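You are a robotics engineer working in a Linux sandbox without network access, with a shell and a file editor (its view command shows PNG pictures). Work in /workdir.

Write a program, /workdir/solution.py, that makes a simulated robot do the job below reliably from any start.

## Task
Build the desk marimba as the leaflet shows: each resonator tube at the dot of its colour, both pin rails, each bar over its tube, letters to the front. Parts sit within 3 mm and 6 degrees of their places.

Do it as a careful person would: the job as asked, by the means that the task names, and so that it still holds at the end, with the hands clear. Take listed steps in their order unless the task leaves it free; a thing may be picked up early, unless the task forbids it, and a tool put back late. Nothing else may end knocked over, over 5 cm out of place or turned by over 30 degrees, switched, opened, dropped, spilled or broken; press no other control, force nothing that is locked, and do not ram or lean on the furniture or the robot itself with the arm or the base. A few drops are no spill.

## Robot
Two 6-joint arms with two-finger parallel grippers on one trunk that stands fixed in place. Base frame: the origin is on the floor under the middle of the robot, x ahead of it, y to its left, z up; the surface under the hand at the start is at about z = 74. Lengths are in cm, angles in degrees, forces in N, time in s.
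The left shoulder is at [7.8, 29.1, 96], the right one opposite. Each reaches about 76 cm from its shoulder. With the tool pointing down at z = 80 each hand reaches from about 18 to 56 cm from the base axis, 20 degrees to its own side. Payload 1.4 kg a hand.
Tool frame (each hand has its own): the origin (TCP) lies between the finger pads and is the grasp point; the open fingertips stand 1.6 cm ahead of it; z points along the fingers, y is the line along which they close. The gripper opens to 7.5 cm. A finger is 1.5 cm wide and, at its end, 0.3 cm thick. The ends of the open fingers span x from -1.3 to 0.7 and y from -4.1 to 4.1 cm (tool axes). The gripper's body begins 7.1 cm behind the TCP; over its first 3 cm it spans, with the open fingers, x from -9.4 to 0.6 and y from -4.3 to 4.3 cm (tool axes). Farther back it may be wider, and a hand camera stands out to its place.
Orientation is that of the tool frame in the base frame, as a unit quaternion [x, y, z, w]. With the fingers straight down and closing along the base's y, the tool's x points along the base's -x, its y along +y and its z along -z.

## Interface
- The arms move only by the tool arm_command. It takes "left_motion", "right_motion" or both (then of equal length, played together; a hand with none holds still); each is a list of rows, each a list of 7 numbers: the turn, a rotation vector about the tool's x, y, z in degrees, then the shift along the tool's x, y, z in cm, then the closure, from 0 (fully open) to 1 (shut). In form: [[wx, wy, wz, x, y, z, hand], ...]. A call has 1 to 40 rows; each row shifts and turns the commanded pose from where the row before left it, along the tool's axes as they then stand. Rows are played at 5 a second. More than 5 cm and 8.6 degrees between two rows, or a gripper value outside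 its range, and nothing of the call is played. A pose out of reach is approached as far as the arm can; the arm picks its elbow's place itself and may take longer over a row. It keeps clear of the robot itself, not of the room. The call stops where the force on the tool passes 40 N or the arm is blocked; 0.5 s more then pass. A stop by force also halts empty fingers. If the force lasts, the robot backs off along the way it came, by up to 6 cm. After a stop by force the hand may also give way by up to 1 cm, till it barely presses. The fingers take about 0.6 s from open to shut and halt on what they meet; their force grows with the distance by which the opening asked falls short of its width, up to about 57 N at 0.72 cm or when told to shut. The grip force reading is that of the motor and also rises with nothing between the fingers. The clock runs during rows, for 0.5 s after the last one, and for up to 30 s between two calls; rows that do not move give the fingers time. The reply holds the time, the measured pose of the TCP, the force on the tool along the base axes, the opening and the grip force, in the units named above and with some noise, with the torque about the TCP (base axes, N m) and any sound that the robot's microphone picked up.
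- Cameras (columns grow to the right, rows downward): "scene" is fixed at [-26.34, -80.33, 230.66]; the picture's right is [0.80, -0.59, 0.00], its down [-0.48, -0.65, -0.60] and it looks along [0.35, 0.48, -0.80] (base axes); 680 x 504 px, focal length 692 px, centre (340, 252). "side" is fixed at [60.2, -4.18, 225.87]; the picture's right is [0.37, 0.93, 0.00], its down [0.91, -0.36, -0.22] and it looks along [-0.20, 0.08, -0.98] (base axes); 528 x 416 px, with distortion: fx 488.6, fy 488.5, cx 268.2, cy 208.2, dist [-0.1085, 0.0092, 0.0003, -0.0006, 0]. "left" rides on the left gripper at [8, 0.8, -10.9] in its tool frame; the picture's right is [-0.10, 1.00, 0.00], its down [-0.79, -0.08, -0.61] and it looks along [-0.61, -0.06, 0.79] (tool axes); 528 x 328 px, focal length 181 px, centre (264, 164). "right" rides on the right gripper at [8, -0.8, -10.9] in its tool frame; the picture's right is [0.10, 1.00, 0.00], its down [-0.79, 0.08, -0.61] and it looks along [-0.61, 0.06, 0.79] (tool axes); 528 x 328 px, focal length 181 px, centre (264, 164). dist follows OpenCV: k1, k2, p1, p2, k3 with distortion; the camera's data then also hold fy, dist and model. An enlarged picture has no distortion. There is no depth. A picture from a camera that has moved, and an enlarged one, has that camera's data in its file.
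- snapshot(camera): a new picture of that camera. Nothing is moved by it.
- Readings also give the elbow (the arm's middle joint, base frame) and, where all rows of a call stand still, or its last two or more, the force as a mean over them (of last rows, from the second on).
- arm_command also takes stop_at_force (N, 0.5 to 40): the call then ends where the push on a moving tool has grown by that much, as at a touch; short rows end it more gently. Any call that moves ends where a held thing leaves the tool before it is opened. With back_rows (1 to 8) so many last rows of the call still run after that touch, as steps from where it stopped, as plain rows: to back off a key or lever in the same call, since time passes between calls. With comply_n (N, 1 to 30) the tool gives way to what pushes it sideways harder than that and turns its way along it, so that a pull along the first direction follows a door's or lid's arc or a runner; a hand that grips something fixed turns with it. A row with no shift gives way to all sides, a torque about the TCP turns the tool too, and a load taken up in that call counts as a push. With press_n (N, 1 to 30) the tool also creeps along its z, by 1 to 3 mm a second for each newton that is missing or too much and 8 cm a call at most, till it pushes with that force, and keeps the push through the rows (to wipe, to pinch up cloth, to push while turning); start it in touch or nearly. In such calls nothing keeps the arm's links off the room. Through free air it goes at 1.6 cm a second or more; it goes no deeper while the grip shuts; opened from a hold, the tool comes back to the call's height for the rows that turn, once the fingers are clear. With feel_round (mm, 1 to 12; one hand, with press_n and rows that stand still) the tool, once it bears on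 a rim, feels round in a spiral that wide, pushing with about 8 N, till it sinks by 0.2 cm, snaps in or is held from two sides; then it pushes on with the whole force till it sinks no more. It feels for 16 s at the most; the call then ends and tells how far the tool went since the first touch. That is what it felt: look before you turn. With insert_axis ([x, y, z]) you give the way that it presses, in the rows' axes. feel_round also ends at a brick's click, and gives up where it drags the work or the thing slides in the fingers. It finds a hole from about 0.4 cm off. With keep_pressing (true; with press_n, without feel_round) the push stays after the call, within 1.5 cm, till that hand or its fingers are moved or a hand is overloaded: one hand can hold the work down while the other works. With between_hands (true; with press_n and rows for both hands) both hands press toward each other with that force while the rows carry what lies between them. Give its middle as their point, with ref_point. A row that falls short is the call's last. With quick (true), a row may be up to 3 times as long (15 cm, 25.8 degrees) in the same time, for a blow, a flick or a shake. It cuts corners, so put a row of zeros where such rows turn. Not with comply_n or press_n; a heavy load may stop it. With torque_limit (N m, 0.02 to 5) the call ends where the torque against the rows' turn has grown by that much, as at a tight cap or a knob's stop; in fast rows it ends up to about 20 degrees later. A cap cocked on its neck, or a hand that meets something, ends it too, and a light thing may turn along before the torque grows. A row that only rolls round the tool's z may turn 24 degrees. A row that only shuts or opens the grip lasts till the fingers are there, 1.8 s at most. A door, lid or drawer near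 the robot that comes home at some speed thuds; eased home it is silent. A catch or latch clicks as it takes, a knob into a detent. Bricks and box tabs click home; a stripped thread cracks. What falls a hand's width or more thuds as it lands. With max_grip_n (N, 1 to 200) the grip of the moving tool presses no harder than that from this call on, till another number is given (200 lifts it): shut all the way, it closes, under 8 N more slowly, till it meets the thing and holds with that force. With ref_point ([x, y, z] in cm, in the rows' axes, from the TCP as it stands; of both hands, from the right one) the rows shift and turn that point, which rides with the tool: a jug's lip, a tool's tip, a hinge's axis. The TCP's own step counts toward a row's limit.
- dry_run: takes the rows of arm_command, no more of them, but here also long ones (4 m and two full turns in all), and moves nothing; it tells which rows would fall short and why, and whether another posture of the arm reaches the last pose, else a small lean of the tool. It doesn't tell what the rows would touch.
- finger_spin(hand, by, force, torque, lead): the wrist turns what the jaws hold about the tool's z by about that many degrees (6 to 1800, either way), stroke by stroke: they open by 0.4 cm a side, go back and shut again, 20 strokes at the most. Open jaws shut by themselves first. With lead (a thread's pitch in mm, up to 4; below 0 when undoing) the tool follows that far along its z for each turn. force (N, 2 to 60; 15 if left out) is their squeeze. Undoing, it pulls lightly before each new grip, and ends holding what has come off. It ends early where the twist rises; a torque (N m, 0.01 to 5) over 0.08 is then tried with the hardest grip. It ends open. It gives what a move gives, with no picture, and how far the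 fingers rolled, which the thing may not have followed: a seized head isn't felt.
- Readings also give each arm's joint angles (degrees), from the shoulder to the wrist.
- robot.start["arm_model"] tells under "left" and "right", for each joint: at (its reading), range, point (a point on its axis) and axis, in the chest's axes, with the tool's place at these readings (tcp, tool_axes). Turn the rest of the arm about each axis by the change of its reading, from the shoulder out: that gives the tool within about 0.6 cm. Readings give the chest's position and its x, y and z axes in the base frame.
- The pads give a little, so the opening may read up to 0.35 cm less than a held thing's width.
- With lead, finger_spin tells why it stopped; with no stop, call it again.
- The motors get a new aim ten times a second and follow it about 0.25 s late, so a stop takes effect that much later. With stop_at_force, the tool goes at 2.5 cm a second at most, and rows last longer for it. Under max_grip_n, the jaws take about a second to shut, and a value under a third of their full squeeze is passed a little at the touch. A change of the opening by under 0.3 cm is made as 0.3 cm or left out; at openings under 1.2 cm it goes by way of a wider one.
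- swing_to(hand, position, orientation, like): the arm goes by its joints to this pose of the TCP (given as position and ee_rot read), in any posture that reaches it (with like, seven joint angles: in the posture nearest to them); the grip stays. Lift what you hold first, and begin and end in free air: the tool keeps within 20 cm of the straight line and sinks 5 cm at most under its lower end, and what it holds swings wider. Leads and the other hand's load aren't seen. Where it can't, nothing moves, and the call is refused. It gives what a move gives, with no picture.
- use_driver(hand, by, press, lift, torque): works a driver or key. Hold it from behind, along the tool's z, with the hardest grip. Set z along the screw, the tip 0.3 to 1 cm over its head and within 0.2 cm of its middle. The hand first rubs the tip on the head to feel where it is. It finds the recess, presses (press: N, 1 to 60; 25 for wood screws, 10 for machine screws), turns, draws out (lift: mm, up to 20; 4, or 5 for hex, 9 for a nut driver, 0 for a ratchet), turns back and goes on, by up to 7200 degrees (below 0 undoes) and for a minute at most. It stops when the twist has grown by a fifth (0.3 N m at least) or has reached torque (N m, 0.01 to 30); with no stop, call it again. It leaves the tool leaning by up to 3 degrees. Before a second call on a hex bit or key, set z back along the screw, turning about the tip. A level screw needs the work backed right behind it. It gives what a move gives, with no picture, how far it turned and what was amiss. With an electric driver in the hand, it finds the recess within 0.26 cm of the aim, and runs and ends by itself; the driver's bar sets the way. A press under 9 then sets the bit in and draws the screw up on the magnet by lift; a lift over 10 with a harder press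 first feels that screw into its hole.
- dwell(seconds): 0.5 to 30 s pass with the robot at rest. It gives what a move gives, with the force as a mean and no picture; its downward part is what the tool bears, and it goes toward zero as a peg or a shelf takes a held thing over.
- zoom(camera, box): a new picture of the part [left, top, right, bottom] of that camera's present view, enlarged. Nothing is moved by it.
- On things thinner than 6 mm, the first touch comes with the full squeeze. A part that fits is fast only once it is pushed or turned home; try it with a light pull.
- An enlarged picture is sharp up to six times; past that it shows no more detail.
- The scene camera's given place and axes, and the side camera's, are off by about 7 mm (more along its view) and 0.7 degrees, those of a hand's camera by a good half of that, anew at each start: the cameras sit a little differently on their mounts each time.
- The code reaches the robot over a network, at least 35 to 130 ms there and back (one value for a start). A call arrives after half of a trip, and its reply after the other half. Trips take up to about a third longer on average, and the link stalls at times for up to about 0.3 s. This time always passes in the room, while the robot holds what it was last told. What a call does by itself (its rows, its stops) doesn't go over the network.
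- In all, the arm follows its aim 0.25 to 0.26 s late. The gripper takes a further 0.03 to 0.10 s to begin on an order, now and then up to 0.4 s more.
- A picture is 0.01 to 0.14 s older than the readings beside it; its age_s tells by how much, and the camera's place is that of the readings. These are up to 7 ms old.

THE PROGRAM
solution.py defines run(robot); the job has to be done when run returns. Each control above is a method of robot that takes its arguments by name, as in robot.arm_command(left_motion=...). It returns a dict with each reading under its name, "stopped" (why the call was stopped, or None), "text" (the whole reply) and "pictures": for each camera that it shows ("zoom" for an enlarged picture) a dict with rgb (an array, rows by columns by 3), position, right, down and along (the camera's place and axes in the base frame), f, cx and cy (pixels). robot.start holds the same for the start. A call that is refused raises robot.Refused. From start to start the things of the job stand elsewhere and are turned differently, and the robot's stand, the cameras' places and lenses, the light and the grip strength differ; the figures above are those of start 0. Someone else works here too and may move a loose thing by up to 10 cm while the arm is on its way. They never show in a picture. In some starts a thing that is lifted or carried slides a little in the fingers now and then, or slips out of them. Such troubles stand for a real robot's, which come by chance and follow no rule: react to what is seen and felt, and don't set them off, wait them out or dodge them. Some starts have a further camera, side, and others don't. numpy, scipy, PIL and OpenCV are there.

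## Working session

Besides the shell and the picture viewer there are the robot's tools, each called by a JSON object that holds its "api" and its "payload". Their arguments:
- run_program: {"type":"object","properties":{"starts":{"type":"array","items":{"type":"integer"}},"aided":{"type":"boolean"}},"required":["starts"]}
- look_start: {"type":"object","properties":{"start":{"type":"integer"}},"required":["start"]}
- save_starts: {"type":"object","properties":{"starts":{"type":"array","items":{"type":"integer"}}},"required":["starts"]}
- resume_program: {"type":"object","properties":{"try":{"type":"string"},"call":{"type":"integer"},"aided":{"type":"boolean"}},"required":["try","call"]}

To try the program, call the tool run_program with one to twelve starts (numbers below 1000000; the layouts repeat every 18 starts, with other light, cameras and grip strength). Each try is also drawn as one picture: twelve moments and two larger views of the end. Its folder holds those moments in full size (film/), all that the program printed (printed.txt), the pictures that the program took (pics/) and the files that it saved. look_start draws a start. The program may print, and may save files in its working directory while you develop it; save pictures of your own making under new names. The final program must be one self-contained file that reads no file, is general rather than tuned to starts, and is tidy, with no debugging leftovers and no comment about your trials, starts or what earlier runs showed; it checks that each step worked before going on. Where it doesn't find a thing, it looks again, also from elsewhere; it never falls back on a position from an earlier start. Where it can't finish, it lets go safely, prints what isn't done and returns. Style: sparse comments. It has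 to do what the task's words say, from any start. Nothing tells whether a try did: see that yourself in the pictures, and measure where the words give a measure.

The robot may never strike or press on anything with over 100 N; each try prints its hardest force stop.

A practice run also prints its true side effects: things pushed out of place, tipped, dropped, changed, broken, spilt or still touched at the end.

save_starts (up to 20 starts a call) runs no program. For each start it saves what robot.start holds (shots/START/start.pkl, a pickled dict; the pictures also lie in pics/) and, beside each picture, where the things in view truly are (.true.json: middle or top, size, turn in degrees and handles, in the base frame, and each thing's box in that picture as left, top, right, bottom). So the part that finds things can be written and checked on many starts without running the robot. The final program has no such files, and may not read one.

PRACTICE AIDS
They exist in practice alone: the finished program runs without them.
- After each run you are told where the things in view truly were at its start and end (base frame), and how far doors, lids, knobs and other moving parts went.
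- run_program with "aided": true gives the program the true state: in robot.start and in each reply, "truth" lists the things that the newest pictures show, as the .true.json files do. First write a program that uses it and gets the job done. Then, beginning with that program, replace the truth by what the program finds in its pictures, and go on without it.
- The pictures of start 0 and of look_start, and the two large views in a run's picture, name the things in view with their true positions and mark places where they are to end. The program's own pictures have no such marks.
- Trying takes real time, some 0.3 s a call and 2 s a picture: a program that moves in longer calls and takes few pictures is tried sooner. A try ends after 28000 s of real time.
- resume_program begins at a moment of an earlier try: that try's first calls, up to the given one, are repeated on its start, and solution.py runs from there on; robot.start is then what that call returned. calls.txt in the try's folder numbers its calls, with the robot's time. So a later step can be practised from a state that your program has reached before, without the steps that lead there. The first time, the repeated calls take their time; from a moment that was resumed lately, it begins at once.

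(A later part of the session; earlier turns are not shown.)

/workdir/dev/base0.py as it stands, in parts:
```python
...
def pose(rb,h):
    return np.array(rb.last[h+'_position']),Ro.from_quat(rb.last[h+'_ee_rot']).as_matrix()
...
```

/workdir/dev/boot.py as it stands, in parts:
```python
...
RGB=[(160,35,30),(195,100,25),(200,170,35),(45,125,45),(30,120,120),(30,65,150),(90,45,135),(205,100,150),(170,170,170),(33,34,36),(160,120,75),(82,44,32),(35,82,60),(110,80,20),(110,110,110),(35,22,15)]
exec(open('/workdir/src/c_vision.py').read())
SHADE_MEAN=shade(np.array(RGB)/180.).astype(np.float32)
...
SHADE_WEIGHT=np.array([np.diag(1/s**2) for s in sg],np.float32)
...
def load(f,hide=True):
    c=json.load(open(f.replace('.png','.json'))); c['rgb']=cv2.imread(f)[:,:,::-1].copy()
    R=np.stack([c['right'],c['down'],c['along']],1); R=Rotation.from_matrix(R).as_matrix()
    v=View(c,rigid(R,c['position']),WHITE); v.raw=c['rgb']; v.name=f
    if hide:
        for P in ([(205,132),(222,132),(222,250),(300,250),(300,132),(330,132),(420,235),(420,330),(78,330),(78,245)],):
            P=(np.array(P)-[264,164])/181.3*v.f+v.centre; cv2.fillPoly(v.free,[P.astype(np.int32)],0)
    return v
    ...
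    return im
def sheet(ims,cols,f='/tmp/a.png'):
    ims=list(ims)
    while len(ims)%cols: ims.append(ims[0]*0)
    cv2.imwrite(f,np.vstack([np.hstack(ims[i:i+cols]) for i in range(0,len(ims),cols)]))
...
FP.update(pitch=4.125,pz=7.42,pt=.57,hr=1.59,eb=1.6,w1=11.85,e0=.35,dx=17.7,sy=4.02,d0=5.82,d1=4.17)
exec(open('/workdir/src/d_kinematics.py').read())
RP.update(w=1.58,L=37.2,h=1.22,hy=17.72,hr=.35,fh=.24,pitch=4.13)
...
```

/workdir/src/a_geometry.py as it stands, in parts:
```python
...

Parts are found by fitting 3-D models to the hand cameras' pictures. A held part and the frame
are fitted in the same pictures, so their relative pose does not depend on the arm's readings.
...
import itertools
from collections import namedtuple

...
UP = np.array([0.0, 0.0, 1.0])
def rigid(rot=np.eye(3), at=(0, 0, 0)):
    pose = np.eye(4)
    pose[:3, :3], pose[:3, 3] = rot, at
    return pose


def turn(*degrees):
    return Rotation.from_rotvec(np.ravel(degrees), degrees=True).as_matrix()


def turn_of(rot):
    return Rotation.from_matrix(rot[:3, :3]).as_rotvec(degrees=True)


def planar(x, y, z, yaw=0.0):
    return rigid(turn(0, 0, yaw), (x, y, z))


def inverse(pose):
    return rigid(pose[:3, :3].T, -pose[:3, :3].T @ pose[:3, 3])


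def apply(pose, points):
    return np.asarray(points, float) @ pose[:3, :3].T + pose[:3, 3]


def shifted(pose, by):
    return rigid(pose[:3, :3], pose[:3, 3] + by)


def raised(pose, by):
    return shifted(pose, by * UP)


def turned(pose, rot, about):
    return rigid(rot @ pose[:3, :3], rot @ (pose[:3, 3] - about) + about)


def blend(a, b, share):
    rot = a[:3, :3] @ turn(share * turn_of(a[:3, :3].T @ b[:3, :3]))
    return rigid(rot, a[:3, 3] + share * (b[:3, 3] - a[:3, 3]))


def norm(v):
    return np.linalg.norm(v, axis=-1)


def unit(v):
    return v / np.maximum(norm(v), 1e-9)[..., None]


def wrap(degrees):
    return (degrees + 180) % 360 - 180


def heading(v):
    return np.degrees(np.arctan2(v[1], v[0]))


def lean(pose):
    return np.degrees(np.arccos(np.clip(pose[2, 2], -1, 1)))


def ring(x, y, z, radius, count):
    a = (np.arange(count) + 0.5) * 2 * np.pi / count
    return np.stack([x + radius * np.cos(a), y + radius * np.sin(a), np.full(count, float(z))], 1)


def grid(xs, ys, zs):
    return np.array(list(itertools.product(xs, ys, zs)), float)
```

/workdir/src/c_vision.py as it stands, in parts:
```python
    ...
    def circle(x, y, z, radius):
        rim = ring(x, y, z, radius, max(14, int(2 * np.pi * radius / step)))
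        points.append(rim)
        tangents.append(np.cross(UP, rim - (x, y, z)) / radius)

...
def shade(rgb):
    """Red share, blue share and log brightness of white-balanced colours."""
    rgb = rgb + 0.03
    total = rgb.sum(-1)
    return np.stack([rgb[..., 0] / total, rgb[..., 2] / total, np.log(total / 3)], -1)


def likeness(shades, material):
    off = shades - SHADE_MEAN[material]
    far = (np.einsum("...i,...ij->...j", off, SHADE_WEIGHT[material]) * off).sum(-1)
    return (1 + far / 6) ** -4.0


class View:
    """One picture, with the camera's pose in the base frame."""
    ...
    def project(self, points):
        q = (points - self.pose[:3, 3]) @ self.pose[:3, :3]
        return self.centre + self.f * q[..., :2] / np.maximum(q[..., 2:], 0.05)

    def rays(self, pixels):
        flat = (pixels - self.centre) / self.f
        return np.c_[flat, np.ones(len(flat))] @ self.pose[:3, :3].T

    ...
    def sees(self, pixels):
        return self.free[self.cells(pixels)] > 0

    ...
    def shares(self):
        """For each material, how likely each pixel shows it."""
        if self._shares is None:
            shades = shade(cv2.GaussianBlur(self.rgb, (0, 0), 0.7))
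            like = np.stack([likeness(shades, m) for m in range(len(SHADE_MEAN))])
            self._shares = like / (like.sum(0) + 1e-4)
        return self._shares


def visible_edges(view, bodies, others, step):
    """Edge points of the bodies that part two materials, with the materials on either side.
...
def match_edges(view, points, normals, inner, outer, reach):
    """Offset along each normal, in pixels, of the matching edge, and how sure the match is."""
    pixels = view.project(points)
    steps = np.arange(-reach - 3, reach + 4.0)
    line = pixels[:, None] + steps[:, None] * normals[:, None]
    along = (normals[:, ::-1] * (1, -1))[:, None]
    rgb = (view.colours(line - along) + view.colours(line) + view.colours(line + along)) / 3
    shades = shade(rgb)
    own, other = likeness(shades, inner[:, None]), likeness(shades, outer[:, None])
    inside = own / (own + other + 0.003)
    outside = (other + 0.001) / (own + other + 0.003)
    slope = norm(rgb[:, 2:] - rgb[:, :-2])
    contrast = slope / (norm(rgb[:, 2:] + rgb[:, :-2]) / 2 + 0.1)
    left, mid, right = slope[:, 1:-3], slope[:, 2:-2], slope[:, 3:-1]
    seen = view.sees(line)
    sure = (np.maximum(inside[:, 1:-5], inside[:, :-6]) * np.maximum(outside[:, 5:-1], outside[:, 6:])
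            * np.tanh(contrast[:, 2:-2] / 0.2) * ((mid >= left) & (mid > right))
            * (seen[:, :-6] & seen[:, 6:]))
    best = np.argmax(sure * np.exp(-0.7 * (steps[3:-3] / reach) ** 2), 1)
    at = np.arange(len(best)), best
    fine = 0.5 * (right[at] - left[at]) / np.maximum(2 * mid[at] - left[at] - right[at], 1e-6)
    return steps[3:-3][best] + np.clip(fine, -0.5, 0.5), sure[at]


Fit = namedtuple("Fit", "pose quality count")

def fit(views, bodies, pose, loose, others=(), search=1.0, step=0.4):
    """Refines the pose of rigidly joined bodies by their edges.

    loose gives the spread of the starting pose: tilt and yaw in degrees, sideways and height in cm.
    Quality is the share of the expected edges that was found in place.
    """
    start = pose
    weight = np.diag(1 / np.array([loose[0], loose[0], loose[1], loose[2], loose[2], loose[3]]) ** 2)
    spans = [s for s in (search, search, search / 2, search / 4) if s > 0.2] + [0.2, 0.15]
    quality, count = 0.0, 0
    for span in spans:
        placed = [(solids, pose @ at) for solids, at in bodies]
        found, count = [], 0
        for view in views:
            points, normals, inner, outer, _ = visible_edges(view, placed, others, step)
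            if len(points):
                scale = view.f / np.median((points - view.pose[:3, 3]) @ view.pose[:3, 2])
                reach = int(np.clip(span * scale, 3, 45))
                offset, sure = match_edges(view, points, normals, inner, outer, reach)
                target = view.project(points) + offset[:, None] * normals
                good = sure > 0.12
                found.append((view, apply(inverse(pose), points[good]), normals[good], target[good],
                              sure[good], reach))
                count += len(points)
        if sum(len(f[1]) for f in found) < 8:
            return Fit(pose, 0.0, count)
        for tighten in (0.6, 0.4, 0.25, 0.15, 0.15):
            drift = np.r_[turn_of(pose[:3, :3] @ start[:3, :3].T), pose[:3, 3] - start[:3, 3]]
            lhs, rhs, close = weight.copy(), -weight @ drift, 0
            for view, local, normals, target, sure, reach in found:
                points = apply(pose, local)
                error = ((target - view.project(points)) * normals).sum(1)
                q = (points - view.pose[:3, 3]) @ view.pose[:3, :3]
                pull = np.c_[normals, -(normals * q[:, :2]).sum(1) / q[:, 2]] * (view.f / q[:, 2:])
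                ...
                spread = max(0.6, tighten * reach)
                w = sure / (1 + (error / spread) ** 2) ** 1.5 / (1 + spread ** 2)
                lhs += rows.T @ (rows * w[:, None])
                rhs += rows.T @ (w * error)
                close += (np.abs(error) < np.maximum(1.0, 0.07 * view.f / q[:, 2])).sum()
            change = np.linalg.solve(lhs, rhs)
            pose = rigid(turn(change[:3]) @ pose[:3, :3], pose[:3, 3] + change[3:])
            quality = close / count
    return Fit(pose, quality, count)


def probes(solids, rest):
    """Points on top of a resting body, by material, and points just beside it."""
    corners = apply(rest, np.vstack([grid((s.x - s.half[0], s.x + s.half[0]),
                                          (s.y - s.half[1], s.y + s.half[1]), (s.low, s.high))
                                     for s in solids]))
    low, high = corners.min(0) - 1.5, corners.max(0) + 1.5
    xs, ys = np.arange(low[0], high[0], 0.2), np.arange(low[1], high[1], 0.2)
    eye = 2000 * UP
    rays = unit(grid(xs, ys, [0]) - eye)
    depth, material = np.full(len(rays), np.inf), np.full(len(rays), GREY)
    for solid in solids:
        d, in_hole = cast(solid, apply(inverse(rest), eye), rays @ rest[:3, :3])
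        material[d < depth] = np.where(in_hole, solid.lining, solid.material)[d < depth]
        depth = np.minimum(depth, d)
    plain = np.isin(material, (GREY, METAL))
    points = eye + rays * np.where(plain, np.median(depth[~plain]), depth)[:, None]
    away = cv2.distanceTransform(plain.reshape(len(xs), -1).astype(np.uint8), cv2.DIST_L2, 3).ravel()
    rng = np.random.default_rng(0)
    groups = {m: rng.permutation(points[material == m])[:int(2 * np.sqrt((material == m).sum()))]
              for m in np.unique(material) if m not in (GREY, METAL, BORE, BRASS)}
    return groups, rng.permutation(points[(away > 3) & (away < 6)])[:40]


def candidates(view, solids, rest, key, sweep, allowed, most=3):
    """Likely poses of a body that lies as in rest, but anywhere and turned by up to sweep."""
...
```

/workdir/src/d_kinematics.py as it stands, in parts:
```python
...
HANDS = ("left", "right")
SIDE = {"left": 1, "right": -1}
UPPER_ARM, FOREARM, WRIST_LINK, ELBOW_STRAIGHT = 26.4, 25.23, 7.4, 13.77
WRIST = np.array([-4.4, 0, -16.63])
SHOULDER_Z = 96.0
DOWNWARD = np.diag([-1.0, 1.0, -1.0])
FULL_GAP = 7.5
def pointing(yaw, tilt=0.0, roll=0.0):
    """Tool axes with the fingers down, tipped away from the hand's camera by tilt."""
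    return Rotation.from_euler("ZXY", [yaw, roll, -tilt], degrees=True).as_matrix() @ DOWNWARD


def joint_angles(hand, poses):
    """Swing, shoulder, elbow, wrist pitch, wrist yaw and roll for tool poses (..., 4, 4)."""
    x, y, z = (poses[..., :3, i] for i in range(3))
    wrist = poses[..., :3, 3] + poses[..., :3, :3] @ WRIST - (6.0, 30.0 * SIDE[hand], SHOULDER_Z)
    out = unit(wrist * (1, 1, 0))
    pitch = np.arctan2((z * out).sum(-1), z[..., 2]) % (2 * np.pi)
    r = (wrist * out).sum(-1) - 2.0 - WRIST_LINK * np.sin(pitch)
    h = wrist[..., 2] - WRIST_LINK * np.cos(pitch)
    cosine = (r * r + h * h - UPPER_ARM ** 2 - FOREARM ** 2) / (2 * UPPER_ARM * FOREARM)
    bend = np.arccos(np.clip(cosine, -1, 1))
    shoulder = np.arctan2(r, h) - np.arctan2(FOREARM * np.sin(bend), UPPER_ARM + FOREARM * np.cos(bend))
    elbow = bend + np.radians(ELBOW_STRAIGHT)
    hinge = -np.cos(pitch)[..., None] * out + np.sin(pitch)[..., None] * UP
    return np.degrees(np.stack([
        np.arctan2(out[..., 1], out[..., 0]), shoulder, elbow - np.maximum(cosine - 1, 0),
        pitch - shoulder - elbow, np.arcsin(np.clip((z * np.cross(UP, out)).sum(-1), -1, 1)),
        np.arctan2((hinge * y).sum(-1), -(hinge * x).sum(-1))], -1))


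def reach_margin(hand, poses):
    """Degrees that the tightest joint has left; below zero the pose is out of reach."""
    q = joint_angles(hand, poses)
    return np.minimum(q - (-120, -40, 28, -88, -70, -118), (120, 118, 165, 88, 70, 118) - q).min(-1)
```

```bash
cd /workdir; cp src/c_vision.py dev/c_vision_old.py; sed -i "s#/workdir/src/c_vision.py#/workdir/dev/c_vision_old.py#" dev/boot.py; cp src/d_kinematics.py dev/d_kin_old.py; sed -i "s#/workdir/src/d_kinematics.py#/workdir/dev/d_kin_old.py#" dev/boot.py
cat > src/b_parts.py <<'EOF'
# ---------------------------------------------------------------- the kit

TABLE = 74.0
COLOURS = ("red", "orange", "yellow", "green", "teal", "blue", "purple", "pink")
GREY, BLACK, WOOD, ROSE, FELT, BRASS, METAL, BORE = range(8, 16)

# Per material: red share, blue share and log brightness against the table, then their spreads.
SHADES = np.array([
    (0.660, 0.155, -0.80, 0.045, 0.030, 0.35), (0.580, 0.105, -0.47, 0.040, 0.030, 0.35),
    (0.488, 0.096, -0.27, 0.030, 0.030, 0.35), (0.230, 0.230, -0.82, 0.040, 0.030, 0.35),
    (0.135, 0.432, -0.63, 0.040, 0.030, 0.35), (0.155, 0.570, -0.73, 0.040, 0.040, 0.35),
    (0.330, 0.480, -0.65, 0.030, 0.030, 0.35), (0.440, 0.330, -0.20, 0.030, 0.025, 0.35),
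    (0.333, 0.333, -0.03, 0.015, 0.025, 0.45), (0.326, 0.338, -1.51, 0.020, 0.025, 0.35),
    (0.440, 0.220, -0.42, 0.035, 0.030, 0.35), (0.490, 0.220, -1.15, 0.040, 0.030, 0.35),
    (0.220, 0.332, -1.08, 0.040, 0.030, 0.35), (0.500, 0.125, -0.88, 0.040, 0.035, 0.35),
    (0.333, 0.333, -0.45, 0.020, 0.025, 0.80), (0.458, 0.231, -1.81, 0.070, 0.050, 0.50),
], np.float32)
CONTRAST = ~np.eye(len(SHADES), dtype=bool)
CONTRAST[[GREY, METAL, WOOD, BRASS], [METAL, GREY, BRASS, WOOD]] = False

STATIONS = (np.arange(8) - 3.5) * 4.125
PLATE_TOP, BOARD_TOP, DOWEL_TOP = 7.42, 8.0, 9.8
COLLAR, FELT_TOP, PIN_TOP = 1.45, 1.46, 4.0

Solid = namedtuple("Solid", "material x y half low high round holes lining")


def box(material, x, y, width, depth, low, high, holes=(), lining=BORE):
    return Solid(material, x, y, (width / 2, depth / 2), low, high, False, holes, lining)


def rod(material, x, y, radius, low, high, holes=()):
    return Solid(material, x, y, (radius, radius), low, high, True, holes, METAL)


def corners_of(solids):
    return np.vstack([grid((s.x - s.half[0], s.x + s.half[0]), (s.y - s.half[1], s.y + s.half[1]),
                           (s.low, s.high)) for s in solids])


class Body:
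    """A piece of the kit; pose is where it was last seen. Fingers close along its own x.

    A part's seat is its place on the frame, entry the height over the seat at which it meets
    its hole or pins, feet the points that must then line up, and spins the turns that leave it alike.
    """
    spins, sweep = (0,), 360

    def __init__(self, name, key, solids):
        self.name, self.key, self.solids = name, key, solids
        self.low, self.high = corners_of(solids).min(0), corners_of(solids).max(0)
        self.shell = grid(*(np.linspace(a, b, 2 + int((b - a) / 2.5)) for a, b in zip(self.low, self.high)))
        self.pose, self.seated, self.tumbles = None, False, []

    @property
    def centre(self):
        return apply(self.pose, (self.low + self.high) / 2)


class Frame(Body):
    def __init__(self):
        solids = [box(BLACK, 0, 0, 33.8, 6.8, PLATE_TOP - 0.57, PLATE_TOP,
                      [(x, 0, 1.59) for x in STATIONS], BLACK)]
        solids += [rod(k, x, -2.6, 0.56, PLATE_TOP, PLATE_TOP + 0.01) for k, x in enumerate(STATIONS)]
        solids += [box(WOOD, 0, y, 33.8, 0.9, 0.75, 3.08) for y in (-4.02, 4.02)]
        for x, depth, dowel in ((-17.7, 15.2, 5.82), (17.7, 11.85, 4.17)):
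            solids.append(box(WOOD, x, 0, 1.6, depth, 0.35, BOARD_TOP))
            solids += [rod(METAL, x, y, 0.29, BOARD_TOP, DOWEL_TOP - 0.2) for y in (-dowel, dowel)]
        super().__init__("frame", WOOD, solids)


class Tube(Body):
    spins, sweep, width = range(0, 360, 15), 0, 3.6
    feet, play = np.zeros((1, 3)), 0.06

    def __init__(self, k):
        height = (7.35, 6.5, 5.7, 5.3, 4.6, 4.0, 3.5, 3.3)[k]
        neck = height - COLLAR
        super().__init__(f"{COLOURS[k]} tube", k, [rod(k, 0, 0, 1.8, neck, height, [(0, 0, 1.39)]),
                                                   rod(METAL, 0, 0, 1.5, 0, neck)])
        self.seat, self.entry = planar(STATIONS[k], 0, PLATE_TOP - neck), neck
        self.holds = [(0.0, height - 0.85)]
        self.tumbles = [rigid(turn(87, 0, 0), (0, 0, 1.5))]


class Rail(Body):
    spins, sweep, width = (0, 180), 180, 1.58
    feet, play = grid([0], (-17.72, 17.72), [0]), 0.1

    def __init__(self, side):
        solids = [box(WOOD, 0, 0, 1.58, 37.2, 0, 1.22, [(0, y, 0.35) for y in self.feet[:, 1]]),
                  box(FELT, 0, 0, 1.2, 33, 1.22, FELT_TOP)]
        solids += [rod(BRASS, 0, y, 0.2, FELT_TOP, PIN_TOP - 0.3) for y in STATIONS]
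        super().__init__("rear rail" if side > 0 else "front rail", FELT, solids)
        self.seat, self.entry = planar(0, side * 4.995, BOARD_TOP, 90 - side * 2.67), DOWEL_TOP - BOARD_TOP
        self.holds = [(k * 4.125, 0.85) for k in range(-2, 3)]
        self.tumbles = [rigid(turn(0, a, 0), (0, 0, 0.79)) for a in (-90, 90)]


class Bar(Body):
    width, play = 3.4, 0.12

    def __init__(self, k):
        length = 20.5 - 0.7 * k
        self.feet = grid([0], (-0.276 * length, 0.276 * length), [0])
        super().__init__(f"{COLOURS[k]} bar", k, [
            box(ROSE, 0, 0, 3.4, length, 0, 1.5, [(0, y, 0.3) for y in self.feet[:, 1]]),
            rod(k, 0, 1.7 - length / 2, 1.07, 1.5, 1.51)])
        self.seat, self.entry = planar(STATIONS[k], 0, BOARD_TOP + FELT_TOP), PIN_TOP - FELT_TOP
        self.holds = [(y, 0.95) for y in (-2.5, 0.0, 2.5)]


EOF
python3 - <<'EOF'
import re
s=open('/workdir/src/c_vision.py').read()
s=s.replace('''    off = shades - SHADE_MEAN[material]
    far = (np.einsum("...i,...ij->...j", off, SHADE_WEIGHT[material]) * off).sum(-1)
    return (1 + far / 6) ** -4.0
''','''    off = (shades - SHADES[material, :3]) / SHADES[material, 3:]
    return np.square(np.square(1 / (1 + np.einsum("...i,...i", off, off) / 6)))


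def material_shares(rgb):
    like = np.stack([likeness(shades, m) for shades in [shade(rgb)] for m in range(len(SHADES))])
    return like / (like.sum(0) + 1e-4)
''')
s=s.replace('''            shades = shade(cv2.GaussianBlur(self.rgb, (0, 0), 0.7))
            like = np.stack([likeness(shades, m) for m in range(len(SHADE_MEAN))])
            self._shares = like / (like.sum(0) + 1e-4)
''','''            self._shares = material_shares(cv2.GaussianBlur(self.rgb, (0, 0), 0.7))
''')
s=s.replace('''    like = np.stack([likeness(shades, m) for shades in [shade(rgb)] for m in range(len(SHADES))])
''','''    shades = shade(rgb)
    like = np.stack([likeness(shades, m) for m in range(len(SHADES))])
''')
s=s.replace('"pose quality count")','"pose quality count spread")')
s=s.replace('''    loose gives the spread of the starting pose: tilt and yaw in degrees, sideways and height in cm.
    Quality is the share of the expected edges that was found in place.
''','''    loose gives the doubt in the starting pose about (degrees) and along (cm) its own axes.
    Quality is the share of the expected edges that was found in place, spread the covariance.
''')
s=s.replace('''    weight = np.diag(1 / np.array([loose[0], loose[0], loose[1], loose[2], loose[2], loose[3]]) ** 2)
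''','''    axes = np.kron(np.eye(2), pose[:3, :3]) / loose
    weight = axes @ axes.T
''')
s=s.replace("return Fit(pose, 0.0, count)","return Fit(pose, 0.0, count, None)")
s=s.replace("return Fit(pose, quality, count)","return Fit(pose, quality, count, np.linalg.inv(lhs))")
s=s.replace('''    corners = apply(rest, np.vstack([grid((s.x - s.half[0], s.x + s.half[0]),
                                          (s.y - s.half[1], s.y + s.half[1]), (s.low, s.high))
                                     for s in solids]))
''','''    corners = apply(rest, corners_of(solids))
''')
open('/workdir/src/c_vision.py','w').write(s)
EOF
grep -n "WOOD\|BLACK" /tmp/*.py | grep candidates | head; ls /tmp/*.py
```

```text
/tmp/g.py
/tmp/g2.py
/tmp/k.py
/tmp/t1.py
/tmp/t2.py
/tmp/t3.py
/tmp/t4.py
/tmp/t5.py
/tmp/t6.py
/tmp/t7.py
/tmp/t8.py
/tmp/tab.py
/tmp/v.py
```

```bash
cd /workdir; grep -l candidates /tmp/*.py; cat $(grep -l candidates /tmp/*.py | head -1)
```

```text
/tmp/t3.py
/tmp/t8.py
exec(open('/workdir/dev/boot.py').read())
import pickle,time
res=pickle.load(open('/tmp/res2.pkl','rb')); T0=planar(42.2,9,74,-82)
G=[[group(f),T] for f,T in res.items() if '017' not in f]
P=bundle(frame,FP,G,[k for k in FP if k not in('ez',)])
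for g in G:
    for v in g[0]: v.pose=T0@inverse(g[1])@v.pose
ok=lambda p:(p[:,0]>10)&(p[:,0]<62)&(abs(p[:,1])<65)
RG=[];BG=[];TG=[]
extra=[group(glob.glob(f'runs/004*/pics/{n}_*t.png')[0]) for n in('070','076','091','098','193')]
for vs,dE in [(g[0],0) for g in G]+[(e,1) for e in extra]:
    v=vs[0]; t=time.time(); L=(2,5,1,.5) if not dE else (4,5,2,1.5); o=[]
    for c in candidates(v,rail(RP),planar(0,0,74),FELT,180,ok,6):
        r=fit(vs,[(rail(RP),I4)],c,L,search=.6); o.append(('R',r))
        if r.quality>.45: RG.append([vs,r.pose])
    for k in range(8):
        for c in candidates(v,bar(BP,k),planar(0,0,74),k,360,ok,1):
            r=fit(vs,[(bar(BP,k),I4)],c,L,search=.6);o.append((f'B{k}',r))
            if r.quality>.5: BG.append([vs,r.pose,k])
        for c in candidates(v,tube(TP,k),planar(0,0,74),k,0,ok,1):
            r=fit(vs,[(tube(TP,k),I4)],c,L,search=.6,step=.2);o.append((f'T{k}',r))
            if r.quality>.5: TG.append([vs,r.pose,k])
    print(v.name[-13:-4],round(time.time()-t,1),' '.join(f'{n}({r.pose[0,3]:.1f},{r.pose[1,3]:.1f}){r.quality:.2f}' for n,r in o))
pickle.dump((RG,BG,TG),open('/tmp/grp.pkl','wb'))
```

```bash
cd /workdir; cat /tmp/t8.py | head -40
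```

```text
exec(open('/workdir/dev/boot.py').read())
import pickle
C={m:[] for m in range(16)}
for s in range(18):
    T=truth(s); rs=[]
    for h in HANDS:
        f=f'shots/{s}/pics/000_{h}.png'; WHITE=white_of(load(f)); v=load(f)
        B=[(frame(FP) if k=='F' else tube(TP,i) if k=='T' else bar(BP,i),p) for (k,i),p in T.items()]
        tcp=v.pose[:3,3]+13*v.pose[:3,2]; O=rigid(at=tcp); B0=[(a,inverse(O)@p) for a,p in B]
        for a in [(0,0,0),(3,0,0),(-3,0,0),(0,3,0),(0,-3,0),(0,6,0),(0,-6,0)]:
            r=fit([v],B0,rigid(turn(a),tcp),(4,4,1,1),search=2.5,step=.6)
            if r.quality>.6: break
        else: print('fail',s,h); continue
        v.pose=O@inverse(r.pose)@v.pose
        R=[fit([v],[(rail(RP),I4)],c,(.5,4,1,.1),search=.6) for c in candidates(v,rail(RP),planar(0,0,74),FELT,180,lambda p:(p[:,0]<45)&(abs(p[:,1])<40),8)]
        K=[]
        for q in sorted(R,key=lambda r:-r.quality*r.count**.3):
            if q.quality>.55 and all(abs(apply(inverse(k),q.pose[:3,3])[0])>1.5 for k in K): K.append(q.pose)
        B+=[(rail(RP),k) for k in K]; rs.append((WHITE.astype(int).tolist(),turn_of(r.pose).round(0).tolist(),[(round(float(k[0,3]),1),round(float(k[1,3])),round(wrap(2*heading(k[:3,0]))/2)) for k in K]))
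        M=labels(v,B); px=grid(np.arange(v.size[1]),np.arange(v.size[0]),[0])[:,1::-1]; P=v.at_height(px,74).reshape(*M.shape,3)
        M[(M<0)&(P[...,0]>24)&(P[...,0]<52)&(abs(P[...,1])<42)]=GREY
        for m in range(16):
            k=cv2.erode(((M==m)&(v.free>0)).astype(np.uint8),np.ones((3,3) if m>7 and m!=BRASS else (2,2),np.uint8))>0
            if k.sum()>3: C[m].append(np.random.permutation(shade(v.rgb[k]))[:200])
    print(s,*rs)
pickle.dump(C,open('/tmp/col.pkl','wb'))
for m in C:
    if C[m]: X=np.vstack(C[m]); print(m,len(X),np.percentile(X,[10,50,90],axis=0).T.round(3).tolist())
```

```bash
cd /workdir; time python3 /tmp/t8.py 2>&1 | head -18 | sed 's/(\[[0-9, ]*\], //g; s/\.0//g'
```

```text
0 [0, 1, -2], [(28.8, 9, 1)]) [-1, -0, 4], [(28.9, 9, 1)])
1 [-3, 0, 1], [(30.6, 4, 4), (24.4, 6, -4)]) [3, -1, -1], [(24.4, 6, -4), (30.6, 4, 4)])
2 [-0, 1, -2], [(35.8, -7, -2), (27.5, -4, 0)]) [-0, -1, 1], [(27.5, -4, 0), (35.8, -7, -3)])
3 [1, 6, -0], [(25.8, 15, 0), (35.3, 7, -3)]) [1, -2, -3], [(25.8, 15, 0), (35.3, 7, -3)])
4 [2, 5, 2], [(28.1, 8, -4)]) [-1, 2, 0], [])
5 [-0, -4, 2], [(32.2, 7, 0)]) [2, 1, -2], [(27.5, 2, 0), (32.1, 8, 0)])
6 [-1, 1, 2], [(28.1, 3, 0)]) [1, -0, 4], [(28.1, 3, 0)])
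7 [-1, 0, 1], [(23.1, 0, 5)]) [2, -2, -4], [(23.2, 0, 5)])
8 [1, 3, 0], [(30.2, 13, 3), (22, 15, 1)]) [-1, 2, -2], [(22.1, 15, 1), (30.2, 13, 3)])
9 [-2, 1, 0], [(33.4, 0, -10), (23.4, 0, 2)]) [2, -0, 2], [(33.5, 1, -10), (23.4, 0, 2)])
10 [0, 2, -2], [(32, 1, 11), (21.7, 5, 0)]) [2, 1, 1], [(32.1, 1, 11), (21.7, 5, 0)])
11 [2, 3, -6], [(28.3, 2, 1), (21.2, 2, 3)]) [-0, -0, -0], [(28.3, 2, 1), (21.2, 2, 3)])
12 [1, 3, 1], [(23, 4, 0), (30, 0, -2)]) [2, 1, -3], [(30, 0, -2), (22.9, 4, -1)])
13 [-1, -2, -1], [(20.6, 7, 2), (25.9, 11, 1)]) [1, -1, 0], [(25.9, 11, 1), (20.8, 8, 2)])
14 [-0, -1, -4], [(31, 8, -1), (35.3, 11, -2)]) [2, 2, 2], [(31, 9, -1)])
15 [-0, -1, -1], [(32.5, 7, 0), (25, 8, -3)]) [-2, 3, -2], [(25, 8, -3), (32.5, 8, 0)])
16 [-2, 4, 1], [(28.1, 16, -10)]) [1, -1, -2], [(28.1, 16, -10)])
17 [1, 0, -0], []) [0, -1, 1], [(28.6, -7, 2), (37, -5, 2)])
real	0m49.725s
user	0m56.646s
sys	0m0.458s
```

```bash
cd /workdir
python3 - <<'EOF'
s=open('/workdir/src/d_kinematics.py').read()
i=s.index('def reach_margin')
s=s[:i]+'''def reach_margin(hand, poses):
    """Degrees that the tightest joint has left, or their like in stretch; below zero is out of reach."""
    q = joint_angles(hand, poses)
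    joints = np.minimum(q - (-120, -40, 0, -88, -70, -118), (120, 118, 168, 88, 70, 118) - q).min(-1)
    slack = (UPPER_ARM + FOREARM) * (1 - np.cos(np.radians(q[..., 2] - ELBOW_STRAIGHT) / 2)) - 0.3
    camera = poses[..., :2, 3] + poses[..., :2, :3] @ CAMERA_BLOCK
    return np.minimum(joints, 5 * np.minimum(slack, norm(camera - ARM_BASE[hand][:2]) - 9))


def within_reach(hand, pose):
    """The pose, moved toward or away from the arm's base as little as is needed to reach it."""
    out = unit((pose[:3, 3] - ARM_BASE[hand]) * (1, 1, 0))
    shifts = np.arange(-25, 15, 0.25)
    poses = np.array([shifted(pose, s * out) for s in shifts])
    return poses[np.argmax(np.minimum(reach_margin(hand, poses), 2) - 0.01 * np.abs(shifts))]


def crossing(hand, start, end):
    """Poses along a straight way on which the wrist turns within its range."""
    angles = []
    for pose in (start, end):
        yaw, roll, tilt = Rotation.from_matrix(pose[:3, :3] @ DOWNWARD).as_euler("ZXY", degrees=True)
        angles.append(np.array([wrap(yaw - heading(pose[:3, 3] - ARM_BASE[hand])), -tilt, roll]))
    count = 2 + int(max(norm(end[:3, 3] - start[:3, 3]) / 3, norm(angles[1] - angles[0]) / 6))
    return [within_reach(hand, rigid(pointing(yaw + heading(at - ARM_BASE[hand]), tilt, roll), at))
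            for at, (yaw, tilt, roll) in zip(np.linspace(start[:3, 3], end[:3, 3], count),
                                             np.linspace(*angles, count))]


def finger(side, gap, faces=(0, 1)):
    """Points on a finger's inner (0) and outer (1) face, in the tool frame."""
    levels = (-7.0, -5.5, -4.0, -2.0, 0.0, 1.5)
    points = []
    for z in (1.5, 1.0, 0.5, *range(0, -8, -1)):
        back = np.interp(z, levels, (-9.5, -8.4, -5.0, -3.0, -1.5, -0.6))
        thickness = np.interp(z, levels, (2.3, 2.3, 1.6, 0.9, 0.6, 0.3))
        points.append(grid(np.linspace(back, 0.6, 5), [side * (gap / 2 + f * thickness) for f in faces], [z]))
    return np.vstack(points)


def gripper(gap):
    """Points on the outside of the hand, in the tool frame."""
    return np.vstack([finger(-1, gap, [1]), finger(1, gap, [1]),
                      grid(np.linspace(-9.4, 0.6, 4), np.linspace(-4.3, 4.3, 4), [-7.1]),
                      grid((-9.4, 0.6), (-4.3, 4.3), [-9]), ring(-4.4, 0, -14, 5, 6),
                      CAMERA_BLOCK + grid((-1.4, 1.4), (-2, 2), (-1.4, 1.4)), [(4, 0, -11)]])


'''
s=s.replace('''SHOULDER_Z = 96.0
''','''CAMERA_BLOCK = np.array([8.8, 0, -12.3])
ARM_BASE = {hand: np.array([6.0, 30.0 * SIDE[hand], 96.0]) for hand in HANDS}
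''').replace('(6.0, 30.0 * SIDE[hand], SHOULDER_Z)','ARM_BASE[hand]')
open('/workdir/src/d_kinematics.py','w').write(s)
EOF
cat > src/e_arm.py <<'EOF'
# ---------------------------------------------------------------- driving an arm


class Setback(Exception):
    """A step did not work out."""


class Arm:
    """One arm and its camera. Poses are true ones: the readings' tilt and height errors are learnt."""

    def __init__(self, robot, hand):
        self.robot, self.hand = robot, hand
        self.note(robot.start)
        picture = robot.start["pictures"].get(hand) or self.picture()
        axes = Rotation.from_matrix(np.transpose([picture[k] for k in ("right", "down", "along")]))
        self.mount = inverse(self.reading) @ rigid(axes.as_matrix(), picture["position"])
        self.white = np.percentile(picture["rgb"], 85, axis=(0, 1))
        self.home = rigid(pointing(0), (26, 38 * SIDE[hand], 98))
        self.opening, self.held, self.grip = FULL_GAP, None, None
        self.postures, self.errors, self.weights = np.zeros((0, 6)), np.zeros((0, 3)), np.zeros((0, 3))

    def note(self, reply):
        rot = Rotation.from_quat(reply[f"{self.hand}_ee_rot"]).as_matrix()
        self.reading = rigid(rot, reply[f"{self.hand}_position"])
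        self.gap = reply[f"{self.hand}_finger_gap"]
        self.force = np.round(reply[f"{self.hand}_ft_force"], 1)  #dbg

    def kinship(self, postures):
        return 1 + np.exp(-0.5 * (norm(postures[..., None, :] - self.postures) / 70) ** 2)

    def corrected(self, poses, sign=1):
        """True poses for readings or, with sign -1, the readings that give true poses."""
        q = joint_angles(self.hand, poses)
        error = sign * self.kinship(q) @ self.weights
        tilt = Rotation.from_rotvec(q[..., :1] * UP, degrees=True).apply(error * (1, 1, 0))
        poses = poses.copy()
        poses[..., :3, :3] = Rotation.from_rotvec(tilt, degrees=True).as_matrix() @ poses[..., :3, :3]
        poses[..., 2, 3] += error[..., 2]
        return poses

    def learn(self, change):
        """Takes in that the hand is truly tilted about x and y, and higher, by so much more."""
        q = joint_angles(self.hand, self.reading)
        error = self.kinship(q) @ self.weights + turn(0, 0, -q[0]) @ change
        apart = norm(self.postures - q) > 8
        self.postures, self.errors = np.vstack([self.postures[apart], q]), np.vstack([self.errors[apart], error])
        noise = np.diag(np.r_[np.full(apart.sum(), 0.02), 1e-5])
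        self.weights = np.linalg.solve(self.kinship(self.postures) + noise, self.errors)

    @property
    def pose(self):
        return self.corrected(self.reading)

    def play(self, steps, rest=2, **options):
        closure = 1 - self.opening / FULL_GAP
        rows = [[*map(float, step), float(closure)] for step in [*steps, *np.zeros((rest, 6))]]
        for first in range(0, len(rows), 40):
            reply = self.robot.arm_command(**{f"{self.hand}_motion": rows[first:first + 40]}, **options)
            self.note(reply)
            if self.held:
                self.held.pose = self.pose @ self.grip
                if self.gap < 0.6 * self.held.width:
                    part, self.held = self.held, None
                    raise Setback(f"the {part.name} slipped out")
            if reply["stopped"]:
                raise Setback(f"the {self.hand} arm was stopped: {reply['stopped']}")

    def follow(self, poses, pace=3.2):
        steps, last = [], self.reading
        for pose in poses:
            start, aim = last, self.corrected(pose, -1)
            whole = inverse(start) @ aim
            count = 1 + int(max(norm(whole[:3, 3]), norm(turn_of(whole)) / 2.5) / pace)
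            for i in range(count):
                reached = blend(start, aim, (i + 1) / count)
                step, last = inverse(last) @ reached, reached
                steps.append([*turn_of(step), *step[:3, 3]])
        self.play(steps)

    def above(self, pose, level):
        """The pose, raised until the hand and what it holds are over the level."""
        points = gripper(self.gap)
        if self.held:
            points = np.vstack([points, apply(self.grip, self.held.shell)])
        return raised(pose, max(0, level - apply(pose, points)[:, 2].min()))

    def travel(self, target, level):
        """Goes up to the level and across, to as near over the target as the arm reaches."""
        start, end = self.above(self.pose, level), within_reach(self.hand, self.above(target, level))
        rise = [within_reach(self.hand, raised(self.pose, h)) for h in np.arange(3, start[2, 3] - self.pose[2, 3], 3)]
        self.follow(rise + crossing(self.hand, start, end))
        log("travel", self.hand, show(end), "off", self.pose[:3, 3] - end[:3, 3], joint_angles(self.hand, self.reading).round())  #dbg
        if norm(self.pose[:3, 3] - end[:3, 3]) > 1:
            self.follow([end])
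        if norm(self.pose[:3, 3] - end[:3, 3]) > 4:
            raise Setback(f"the {self.hand} arm fell short")

    def open_to(self, gap):
        self.opening, self.held = min(gap, FULL_GAP), None
        self.play([], rest=3)

    def shut(self):
        self.opening = 0.0
        self.play([], rest=6, max_grip_n=40)

    def picture(self, box=None):
        if box is None:
            return self.robot.snapshot(camera=self.hand)["pictures"][self.hand]
        return self.robot.zoom(camera=self.hand, box=[int(v) for v in box])["pictures"]["zoom"]

    def look(self, *spots):
        """The camera's whole view, and an enlarged one round each set of points."""
        tool = self.pose
        pad = grid((-0.15, 0.15), (-0.1, 0.1), (0.2,))
        hidden = [(finger(side, self.gap)[:, None] + pad).reshape(-1, 3) for side in (-1, 1)]
        hidden = [apply(tool, points) for points in hidden + [grid((-9.4, 1.5), (-4.8, 4.8), (-6.5, -12))]]
        views = [View(self.picture(), tool @ self.mount, self.white, hidden)]
        size = views[0].size
        for points in spots:
            pixels = np.clip(views[0].project(points), 0, size)
            half = size / 2 * np.clip(((np.ptp(pixels, axis=0) + 70) / size).max(), 0.36, 0.62)
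            middle = np.clip((pixels.min(0) + pixels.max(0)) / 2, half, size - half)
            views.append(View(self.picture([*(middle - half), *(middle + half)]), views[0].pose, self.white, hidden))
        return views

    def calibrate(self):
        """Finds the camera's white from the table and its place on the hand from the fingertips."""
        whites, brightest = [], 0
        for tilt in (30, 15, -12, 0):
            self.travel(rigid(pointing(0, tilt), self.home[:3, 3] + (tilt / 4, 0, 0)), TABLE + 18)
            view = self.look()[0]
            pixels = view.project(grid(np.arange(26, 52.0), SIDE[self.hand] * np.arange(10, 44.0), [TABLE]))
            colours = view.rgb[view.cells(pixels[view.sees(pixels)])] * self.white
            whites.append(np.median(colours[colours.sum(1) >= np.percentile(colours.sum(1), 60)], 0))
            close = self.picture(np.r_[view.size * (0.32, 0.28), view.size * (0.68, 0.64)])
            brightest = np.maximum(brightest, cv2.GaussianBlur(close["rgb"], (0, 0), 1))
        self.white = np.median(whites, 0)
        view = View({**close, "rgb": brightest}, self.mount, self.white)
        cv2.imwrite(f"tips_{self.hand}.png", brightest[..., ::-1])  #dbg
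        light = view.rgb.max(2)
        _, labels = cv2.connectedComponents((light < 0.55 * np.percentile(light, 75)).astype(np.uint8))
        lhs, rhs = np.zeros((3, 3)), np.zeros(3)
        for side, roots in zip((-1, 1), np.array_split(labels[-1], 2)):
            cells = np.argwhere(labels == np.bincount(roots[roots > 0], minlength=1).argmax())
            top = cells[cells[:, 0] < cells[:, 0].min() + 7]
            ray = unit(view.rays(np.array([[top[:, 1].mean() + 0.5, top[:, 0].min()]]))[0])
            across = np.eye(3) - np.outer(ray, ray)
            lhs, rhs = lhs + across, rhs + across @ (0.5, side * (self.gap / 2 + 0.12), 1.5)
        place = np.linalg.lstsq(lhs, rhs, rcond=None)[0]
        log("mount", self.hand, self.gap, place - self.mount[:3, 3], self.white)  #dbg
        if norm(place - self.mount[:3, 3]) < 1.5:
            self.mount[:3, 3] = place


EOF
cat > src/f_desk.py <<'EOF'
# ---------------------------------------------------------------- what is where

RESTING = [0, 1, 5]
ROBOT_PLATE = box(BLACK, 0, 0, 32.8, 84.6, 0, 84.7)


def clearance(solid, points):
    """Distance of points from a solid and from the space under it."""
    flat = np.abs(points[..., :2] - (solid.x, solid.y))
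    side = norm(flat) - solid.half[0] if solid.round else norm(np.maximum(flat - solid.half, 0))
    return np.hypot(np.maximum(side, 0), np.maximum(points[..., 2] - solid.high, 0))


def off_table(pose):
    """Tilt about x and y, and height over the table."""
    return np.r_[np.degrees(np.cross(UP, pose[:3, 2]))[:2], pose[2, 3] - TABLE]


def level_error(fits, pivot, doubt):
    """Tilt about the pivot and height by which things that stand on the table seem to be off it."""
    error = np.zeros(3)
    for slack in (30, 10, 3, 1, 1):
        lhs, rhs = np.diag(1 / np.square(doubt)), np.zeros(3)
        for found in fits:
            if lean(found.pose) < 15:
                x, y, _ = np.radians(found.pose[:3, 3] - pivot)
                rows = np.array([(1, 0, 0), (0, 1, 0), (y, -x, 1)])
                weight = np.linalg.inv(found.spread[np.ix_(RESTING, RESTING)] + np.diag((0.1, 0.1, 0.006)))
                off = off_table(found.pose) - rows @ error
                weight /= (1 + off @ weight @ off / (12 * slack ** 2)) ** 2
                lhs, rhs = lhs + rows.T @ weight @ rows, rhs + rows.T @ weight @ off_table(found.pose)
        error = np.linalg.solve(lhs, rhs)
    return error


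def grounded(pose, spread):
    """The likeliest pose flat on the table, unless the thing plainly lies otherwise."""
    off, doubt = off_table(pose), spread[np.ix_(RESTING, RESTING)]
    if lean(pose) > 20 or off @ np.linalg.solve(doubt + np.diag((2, 2, 0.05)), off) > 14:
        return pose
    change = -spread[:, RESTING] @ np.linalg.solve(doubt + np.diag((0.02, 0.02, 0.001)), off)
    return planar(*(pose[:2, 3] + change[3:5]), TABLE, heading(pose[:3, 0]) + change[2])


class Desk:
    """The map of the kit, kept up from the hands' pictures."""

    def __init__(self):
        self.frame = Frame()
        self.rails = [Rail(1), Rail(-1)]
        self.parts = [*map(Tube, range(8)), *self.rails, *map(Bar, range(8))]
        self.area = None

    def known(self, but=None):
        return [b for b in [self.frame, *self.parts] if b.pose is not None and b is not but]

    @property
    def ceiling(self):
        return TABLE + 2 + (BOARD_TOP + PIN_TOP if any(r.seated for r in self.rails) else DOWEL_TOP)

    def move(self, body, pose):
        for part in self.parts:
            if part.seated and body is self.frame:
                part.pose = pose @ inverse(body.pose) @ part.pose
        body.pose = pose

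    def room(self, points, but=None):
        """Free distance round points, up to 4 cm."""
        room = np.minimum(clearance(ROBOT_PLATE, points), 4)
        for body in self.known(but):
            shell = apply(body.pose, body.shell)
            low, high = shell.min(0) - 4, shell.max(0) + 4
            near = (points[..., 0] > low[0]) & (points[..., 1] > low[1]) & (points < high).all(-1)
            local = apply(inverse(body.pose), points[near])
            if lean(body.pose) < 20:
                apart = np.min([clearance(s, local) for s in body.solids if s.high - s.low > 0.1], 0)
            else:
                apart = norm(local - np.clip(local, body.low, body.high))
            room[near] = np.minimum(room[near], apart)
        return room

    def refit(self, views, body, pose, loose, search):
        bodies = [(body.solids, np.eye(4))]
        joined = [r for r in self.rails if r.seated and body is self.frame]
        bodies += [(r.solids, inverse(body.pose) @ r.pose) for r in joined]
        shell, others = apply(pose, body.shell), []
        for other in self.known(body):
            at = pose @ inverse(body.pose) @ other.pose if other.seated and body is self.frame else other.pose
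            local = apply(inverse(at), shell)
            if other not in joined and norm(local - np.clip(local, other.low, other.high)).min() < 9:
                others.append((other.solids, at))
        found = fit(views, bodies, pose, loose, others, search, 0.25 if isinstance(body, Tube) else 0.45)
        note_fit(views, body, bodies, others, found)  #dbg
        return found

    def plausible(self, views, body, found, least):
        if found.quality < least or found.count < 25:
            return False
        if isinstance(body, Rail):
            return not any(abs(apply(inverse(found.pose), r.centre)[0]) < 1.2 and not r.seated
                           for r in self.known(body) if r in self.rails)
        if body is self.frame:
            return True
        patch = next(s for s in body.solids if s.material == body.key)
        points = apply(found.pose, ring(patch.x, patch.y, patch.high, patch.half[0] - 0.2, 16))
        for view in views[::-1]:
            pixels = view.project(points)
            pixels = pixels[view.sees(pixels)]
            if len(pixels) > 6:
                return material_shares(view.colours(pixels[None])[0])[:8].sum(1).argmax() == body.key
        return True

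    def track(self, views, body):
        """The body's fit near where it was."""
        for yaw in (0, 5, -5) if body.sweep else (0,):
            guess = turned(body.pose, turn(0, 0, yaw), views[0].pose[:3, 3])
            found = self.refit(views, body, guess, (4, 4, 5, 1.5, 1.5, 1), 1.4)
            if self.plausible(views, body, found, 0.62):
                return found
        return None

    def detect(self, views, body, fallen=False):
        """The body's best fit anywhere in view; a fallen one may lie on its side or on the frame."""
        def on_desk(points):
            return (points[:, 0] > 10) & (points[:, 0] < 75) & (norm(points - views[0].pose[:3, 3]) < 62)

        rests = [np.eye(4)] + (body.tumbles if fallen else [])
        heights = (0, PLATE_TOP + 0.5, BOARD_TOP + PIN_TOP - 1) if fallen else (0,)
        keys = (1, 4, 6, WOOD) if body is self.frame else (body.key,)
        guesses = [pose for rest, height, key in itertools.product(rests, heights, keys)
                   for pose in candidates(views[0], body.solids, raised(rest, TABLE + height), key, body.sweep
                                          if lean(rest) < 1 else 360, on_desk, 6 if body in self.rails else 2)]
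        for bar in [p for p in self.parts if p.seated and isinstance(p, Bar) and body is self.frame][::3]:
            guesses += [pose @ inverse(bar.seat) for pose in candidates(
                views[0], bar.solids, planar(0, 0, TABLE + bar.seat[2, 3]), bar.key, 360, on_desk, 1)]
        loose = (15, 15, 15, 2, 2, 2) if fallen else (4, 4, 5, 2, 2, 1.5)
        fits = [self.refit(views, body, guess, loose, 0.9) for guess in guesses]
        fits = [found for found in fits if self.plausible(views, body, found, 0.58)]
        return max(fits, key=lambda found: found.quality * found.count ** 0.15, default=None)

    def observe(self, arm, views, wanted=(), fallen=False):
        """Updates the wanted bodies and those near the hand, levels the arm by them, returns those seen."""
        tcp = arm.pose[:3, 3]
        near = {}
        for body in self.known(arm.held):
            shell = apply(body.pose, body.shell)
            if not body.seated and views[0].sees(views[0].project(shell)).mean() > 0.3:
                near[body] = norm(shell - tcp).min()
        reach = 20 + 0.6 * (tcp[2] - TABLE)
        fits = {}
        for body in dict.fromkeys([*wanted, *(b for b in sorted(near, key=near.get)[:6] if near[b] < reach)]):
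            found = body.pose is not None and self.track(views, body) or self.detect(views, body)
            if not found and fallen and body in wanted and body is not self.frame:
                found = self.detect(views, body, fallen)
            if found:
                fits[body] = found
                self.move(body, found.pose)
            else:  #dbg
                log("   missed", body.name)  #dbg
        error = level_error(fits.values(), tcp, (1.5, 1.5, 0.5) if len(arm.postures) > 2 else (4, 4, 1))
        mend = raised(turned(np.eye(4), turn(-error[0], -error[1], 0), tcp), -error[2])
        if fits:
            arm.learn(-error)
        for view in views:
            view.pose = arm.pose @ arm.mount
        if arm.held:
            arm.held.pose = arm.pose @ arm.grip
        log("  observe", arm.hand, "level", error, *(f"| {b.name} {f.quality:.2f}/{f.count} {off_table(mend @ f.pose)}" for b, f in fits.items()))  #dbg
        for body, found in fits.items():
            self.move(body, grounded(mend @ found.pose, found.spread))
        return list(fits)


EOF
cat > src/g_plan.py <<'EOF'
# ---------------------------------------------------------------- choosing grasps

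PAD = np.array([0.0, 0.0, 1.1])
EXTRA_STOP = 5.0


def grasps_of(part):
    """Tool poses on the part, and how awkward each is."""
    tilts = [-20, -10, 0, 10, 20, 27, 34] + ([-45, 45] if isinstance(part, Tube) else [])
    rolls = (-24, -12, 0, 12, 24) if isinstance(part, Rail) else (0,)
    poses, costs = [], []
    for (along, height), yaw, tilt, roll in itertools.product(
            part.holds, (90, -90) if isinstance(part, Bar) else (90,), tilts, rolls):
        rot = pointing(yaw, tilt, roll)
        poses.append(rigid(rot, (0, along, height + 0.015 * abs(roll)) - rot @ PAD))
        costs.append(((tilt - 8) / 25) ** 2 + (along / (0.15 * part.high[1] + 2)) ** 2 + abs(roll) / 3)
    return np.array(poses), np.array(costs)


def spun(part, poses):
    """Every pose, in each of the turns that leave the part alike."""
    return np.asarray(poses)[:, None] @ np.array([planar(0, 0, 0, spin) for spin in part.spins])


def elbow_room(desk, part, tools, gap):
    """The hand's least clearance in each pose, as a multiple of how far off it may be there."""
    local = gripper(gap)
    points = (tools[:, :3, :3] @ local.T).transpose(0, 2, 1) + tools[:, None, :3, 3]
    room = np.minimum(desk.room(points, part), 3 * (points[..., 2] - TABLE))
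    room = np.minimum(room, desk.area[:, 1].max() + 9 - points[..., 1])
    return (room / (0.1 + 0.06 * norm(local - PAD))).min(1)


def strain(desk, arm, part, tools, rise):
    """How hard it is for the arm to come down to each tool pose from rise above it; inf if it can't."""
    shape, tools = tools.shape[:-2], tools.reshape(-1, 4, 4)
    cost = np.full(len(tools), np.inf)
    index = np.flatnonzero(reach_margin(arm.hand, tools) > -10)
    for chunk in np.array_split(index, 1 + len(index) // 1500) if len(index) else ():
        low = arm.corrected(tools[chunk], -1)
        margin = np.minimum(reach_margin(arm.hand, low), reach_margin(arm.hand, planar(0, 0, rise) @ low) + 2)
        chunk, low, margin = chunk[margin > 0], low[margin > 0], margin[margin > 0]
        room = elbow_room(desk, part, tools[chunk], part.width + 0.2)
        cost[chunk] = (6 * np.maximum(1 - margin / 15, 0) ** 2 + 7 * np.maximum(1 - room / 3, 0) ** 2
                       + np.where(room > 0.3, 0, np.where(room > 0, 15, np.inf))
                       + (norm(joint_angles(arm.hand, low)[:, 4:]) / 130) ** 2)
    return cost.reshape(shape)


def stops_for(desk, part):
    """Free places among the kit where the part can be put down to be taken anew, and their costs."""
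    low, high = desk.area.min(0), desk.area.max(0)
    spots = [p for p in grid(np.arange(22, high[0], 3.5), np.arange(low[1], high[1], 6), [TABLE])
             if cv2.pointPolygonTest(desk.area, tuple(p[:2]), True) > 1]
    poses = np.array([planar(*spot, yaw) for spot in spots for yaw in range(0, max(part.sweep, 1), 30)])
    base = part.shell[part.shell[:, 2] == 0]
    points = (poses[:, :3, :3] @ base.T).transpose(0, 2, 1) + poses[:, None, :3, 3]
    room = np.minimum(desk.room(points, part), (high + 3 - points[..., :2]).min(-1)).min(1)
    cost = 4 * (1 - room / 4) ** 2 + norm(poses[:, :2, 3] - (desk.frame.pose[:2, 3] - (18, 0))) / 25
    free = np.flatnonzero((room > 0.9) & (poses[:, 0, 3] < desk.frame.pose[0, 3]))
    best = free[np.argsort(cost[free])[:60 if len(part.spins) > 1 else 160]]
    return poses[best], cost[best] + EXTRA_STOP


class Route:
    """The cheapest way of a part to its seat, by either hand and with up to two stops on the table."""

    def __init__(self, desk, arms, part):
        self.desk, self.arms, self.part = desk, arms, part
        self.grasps, self.awkward = grasps_of(part)
        self.to_seat = self.strains([desk.frame.pose @ part.seat], part.entry + 2)[:, 0].min(1) + self.awkward

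    def strains(self, poses, rise):
        """By arm, pose, spin and grasp."""
        tools = spun(self.part, poses)[:, :, None] @ self.grasps
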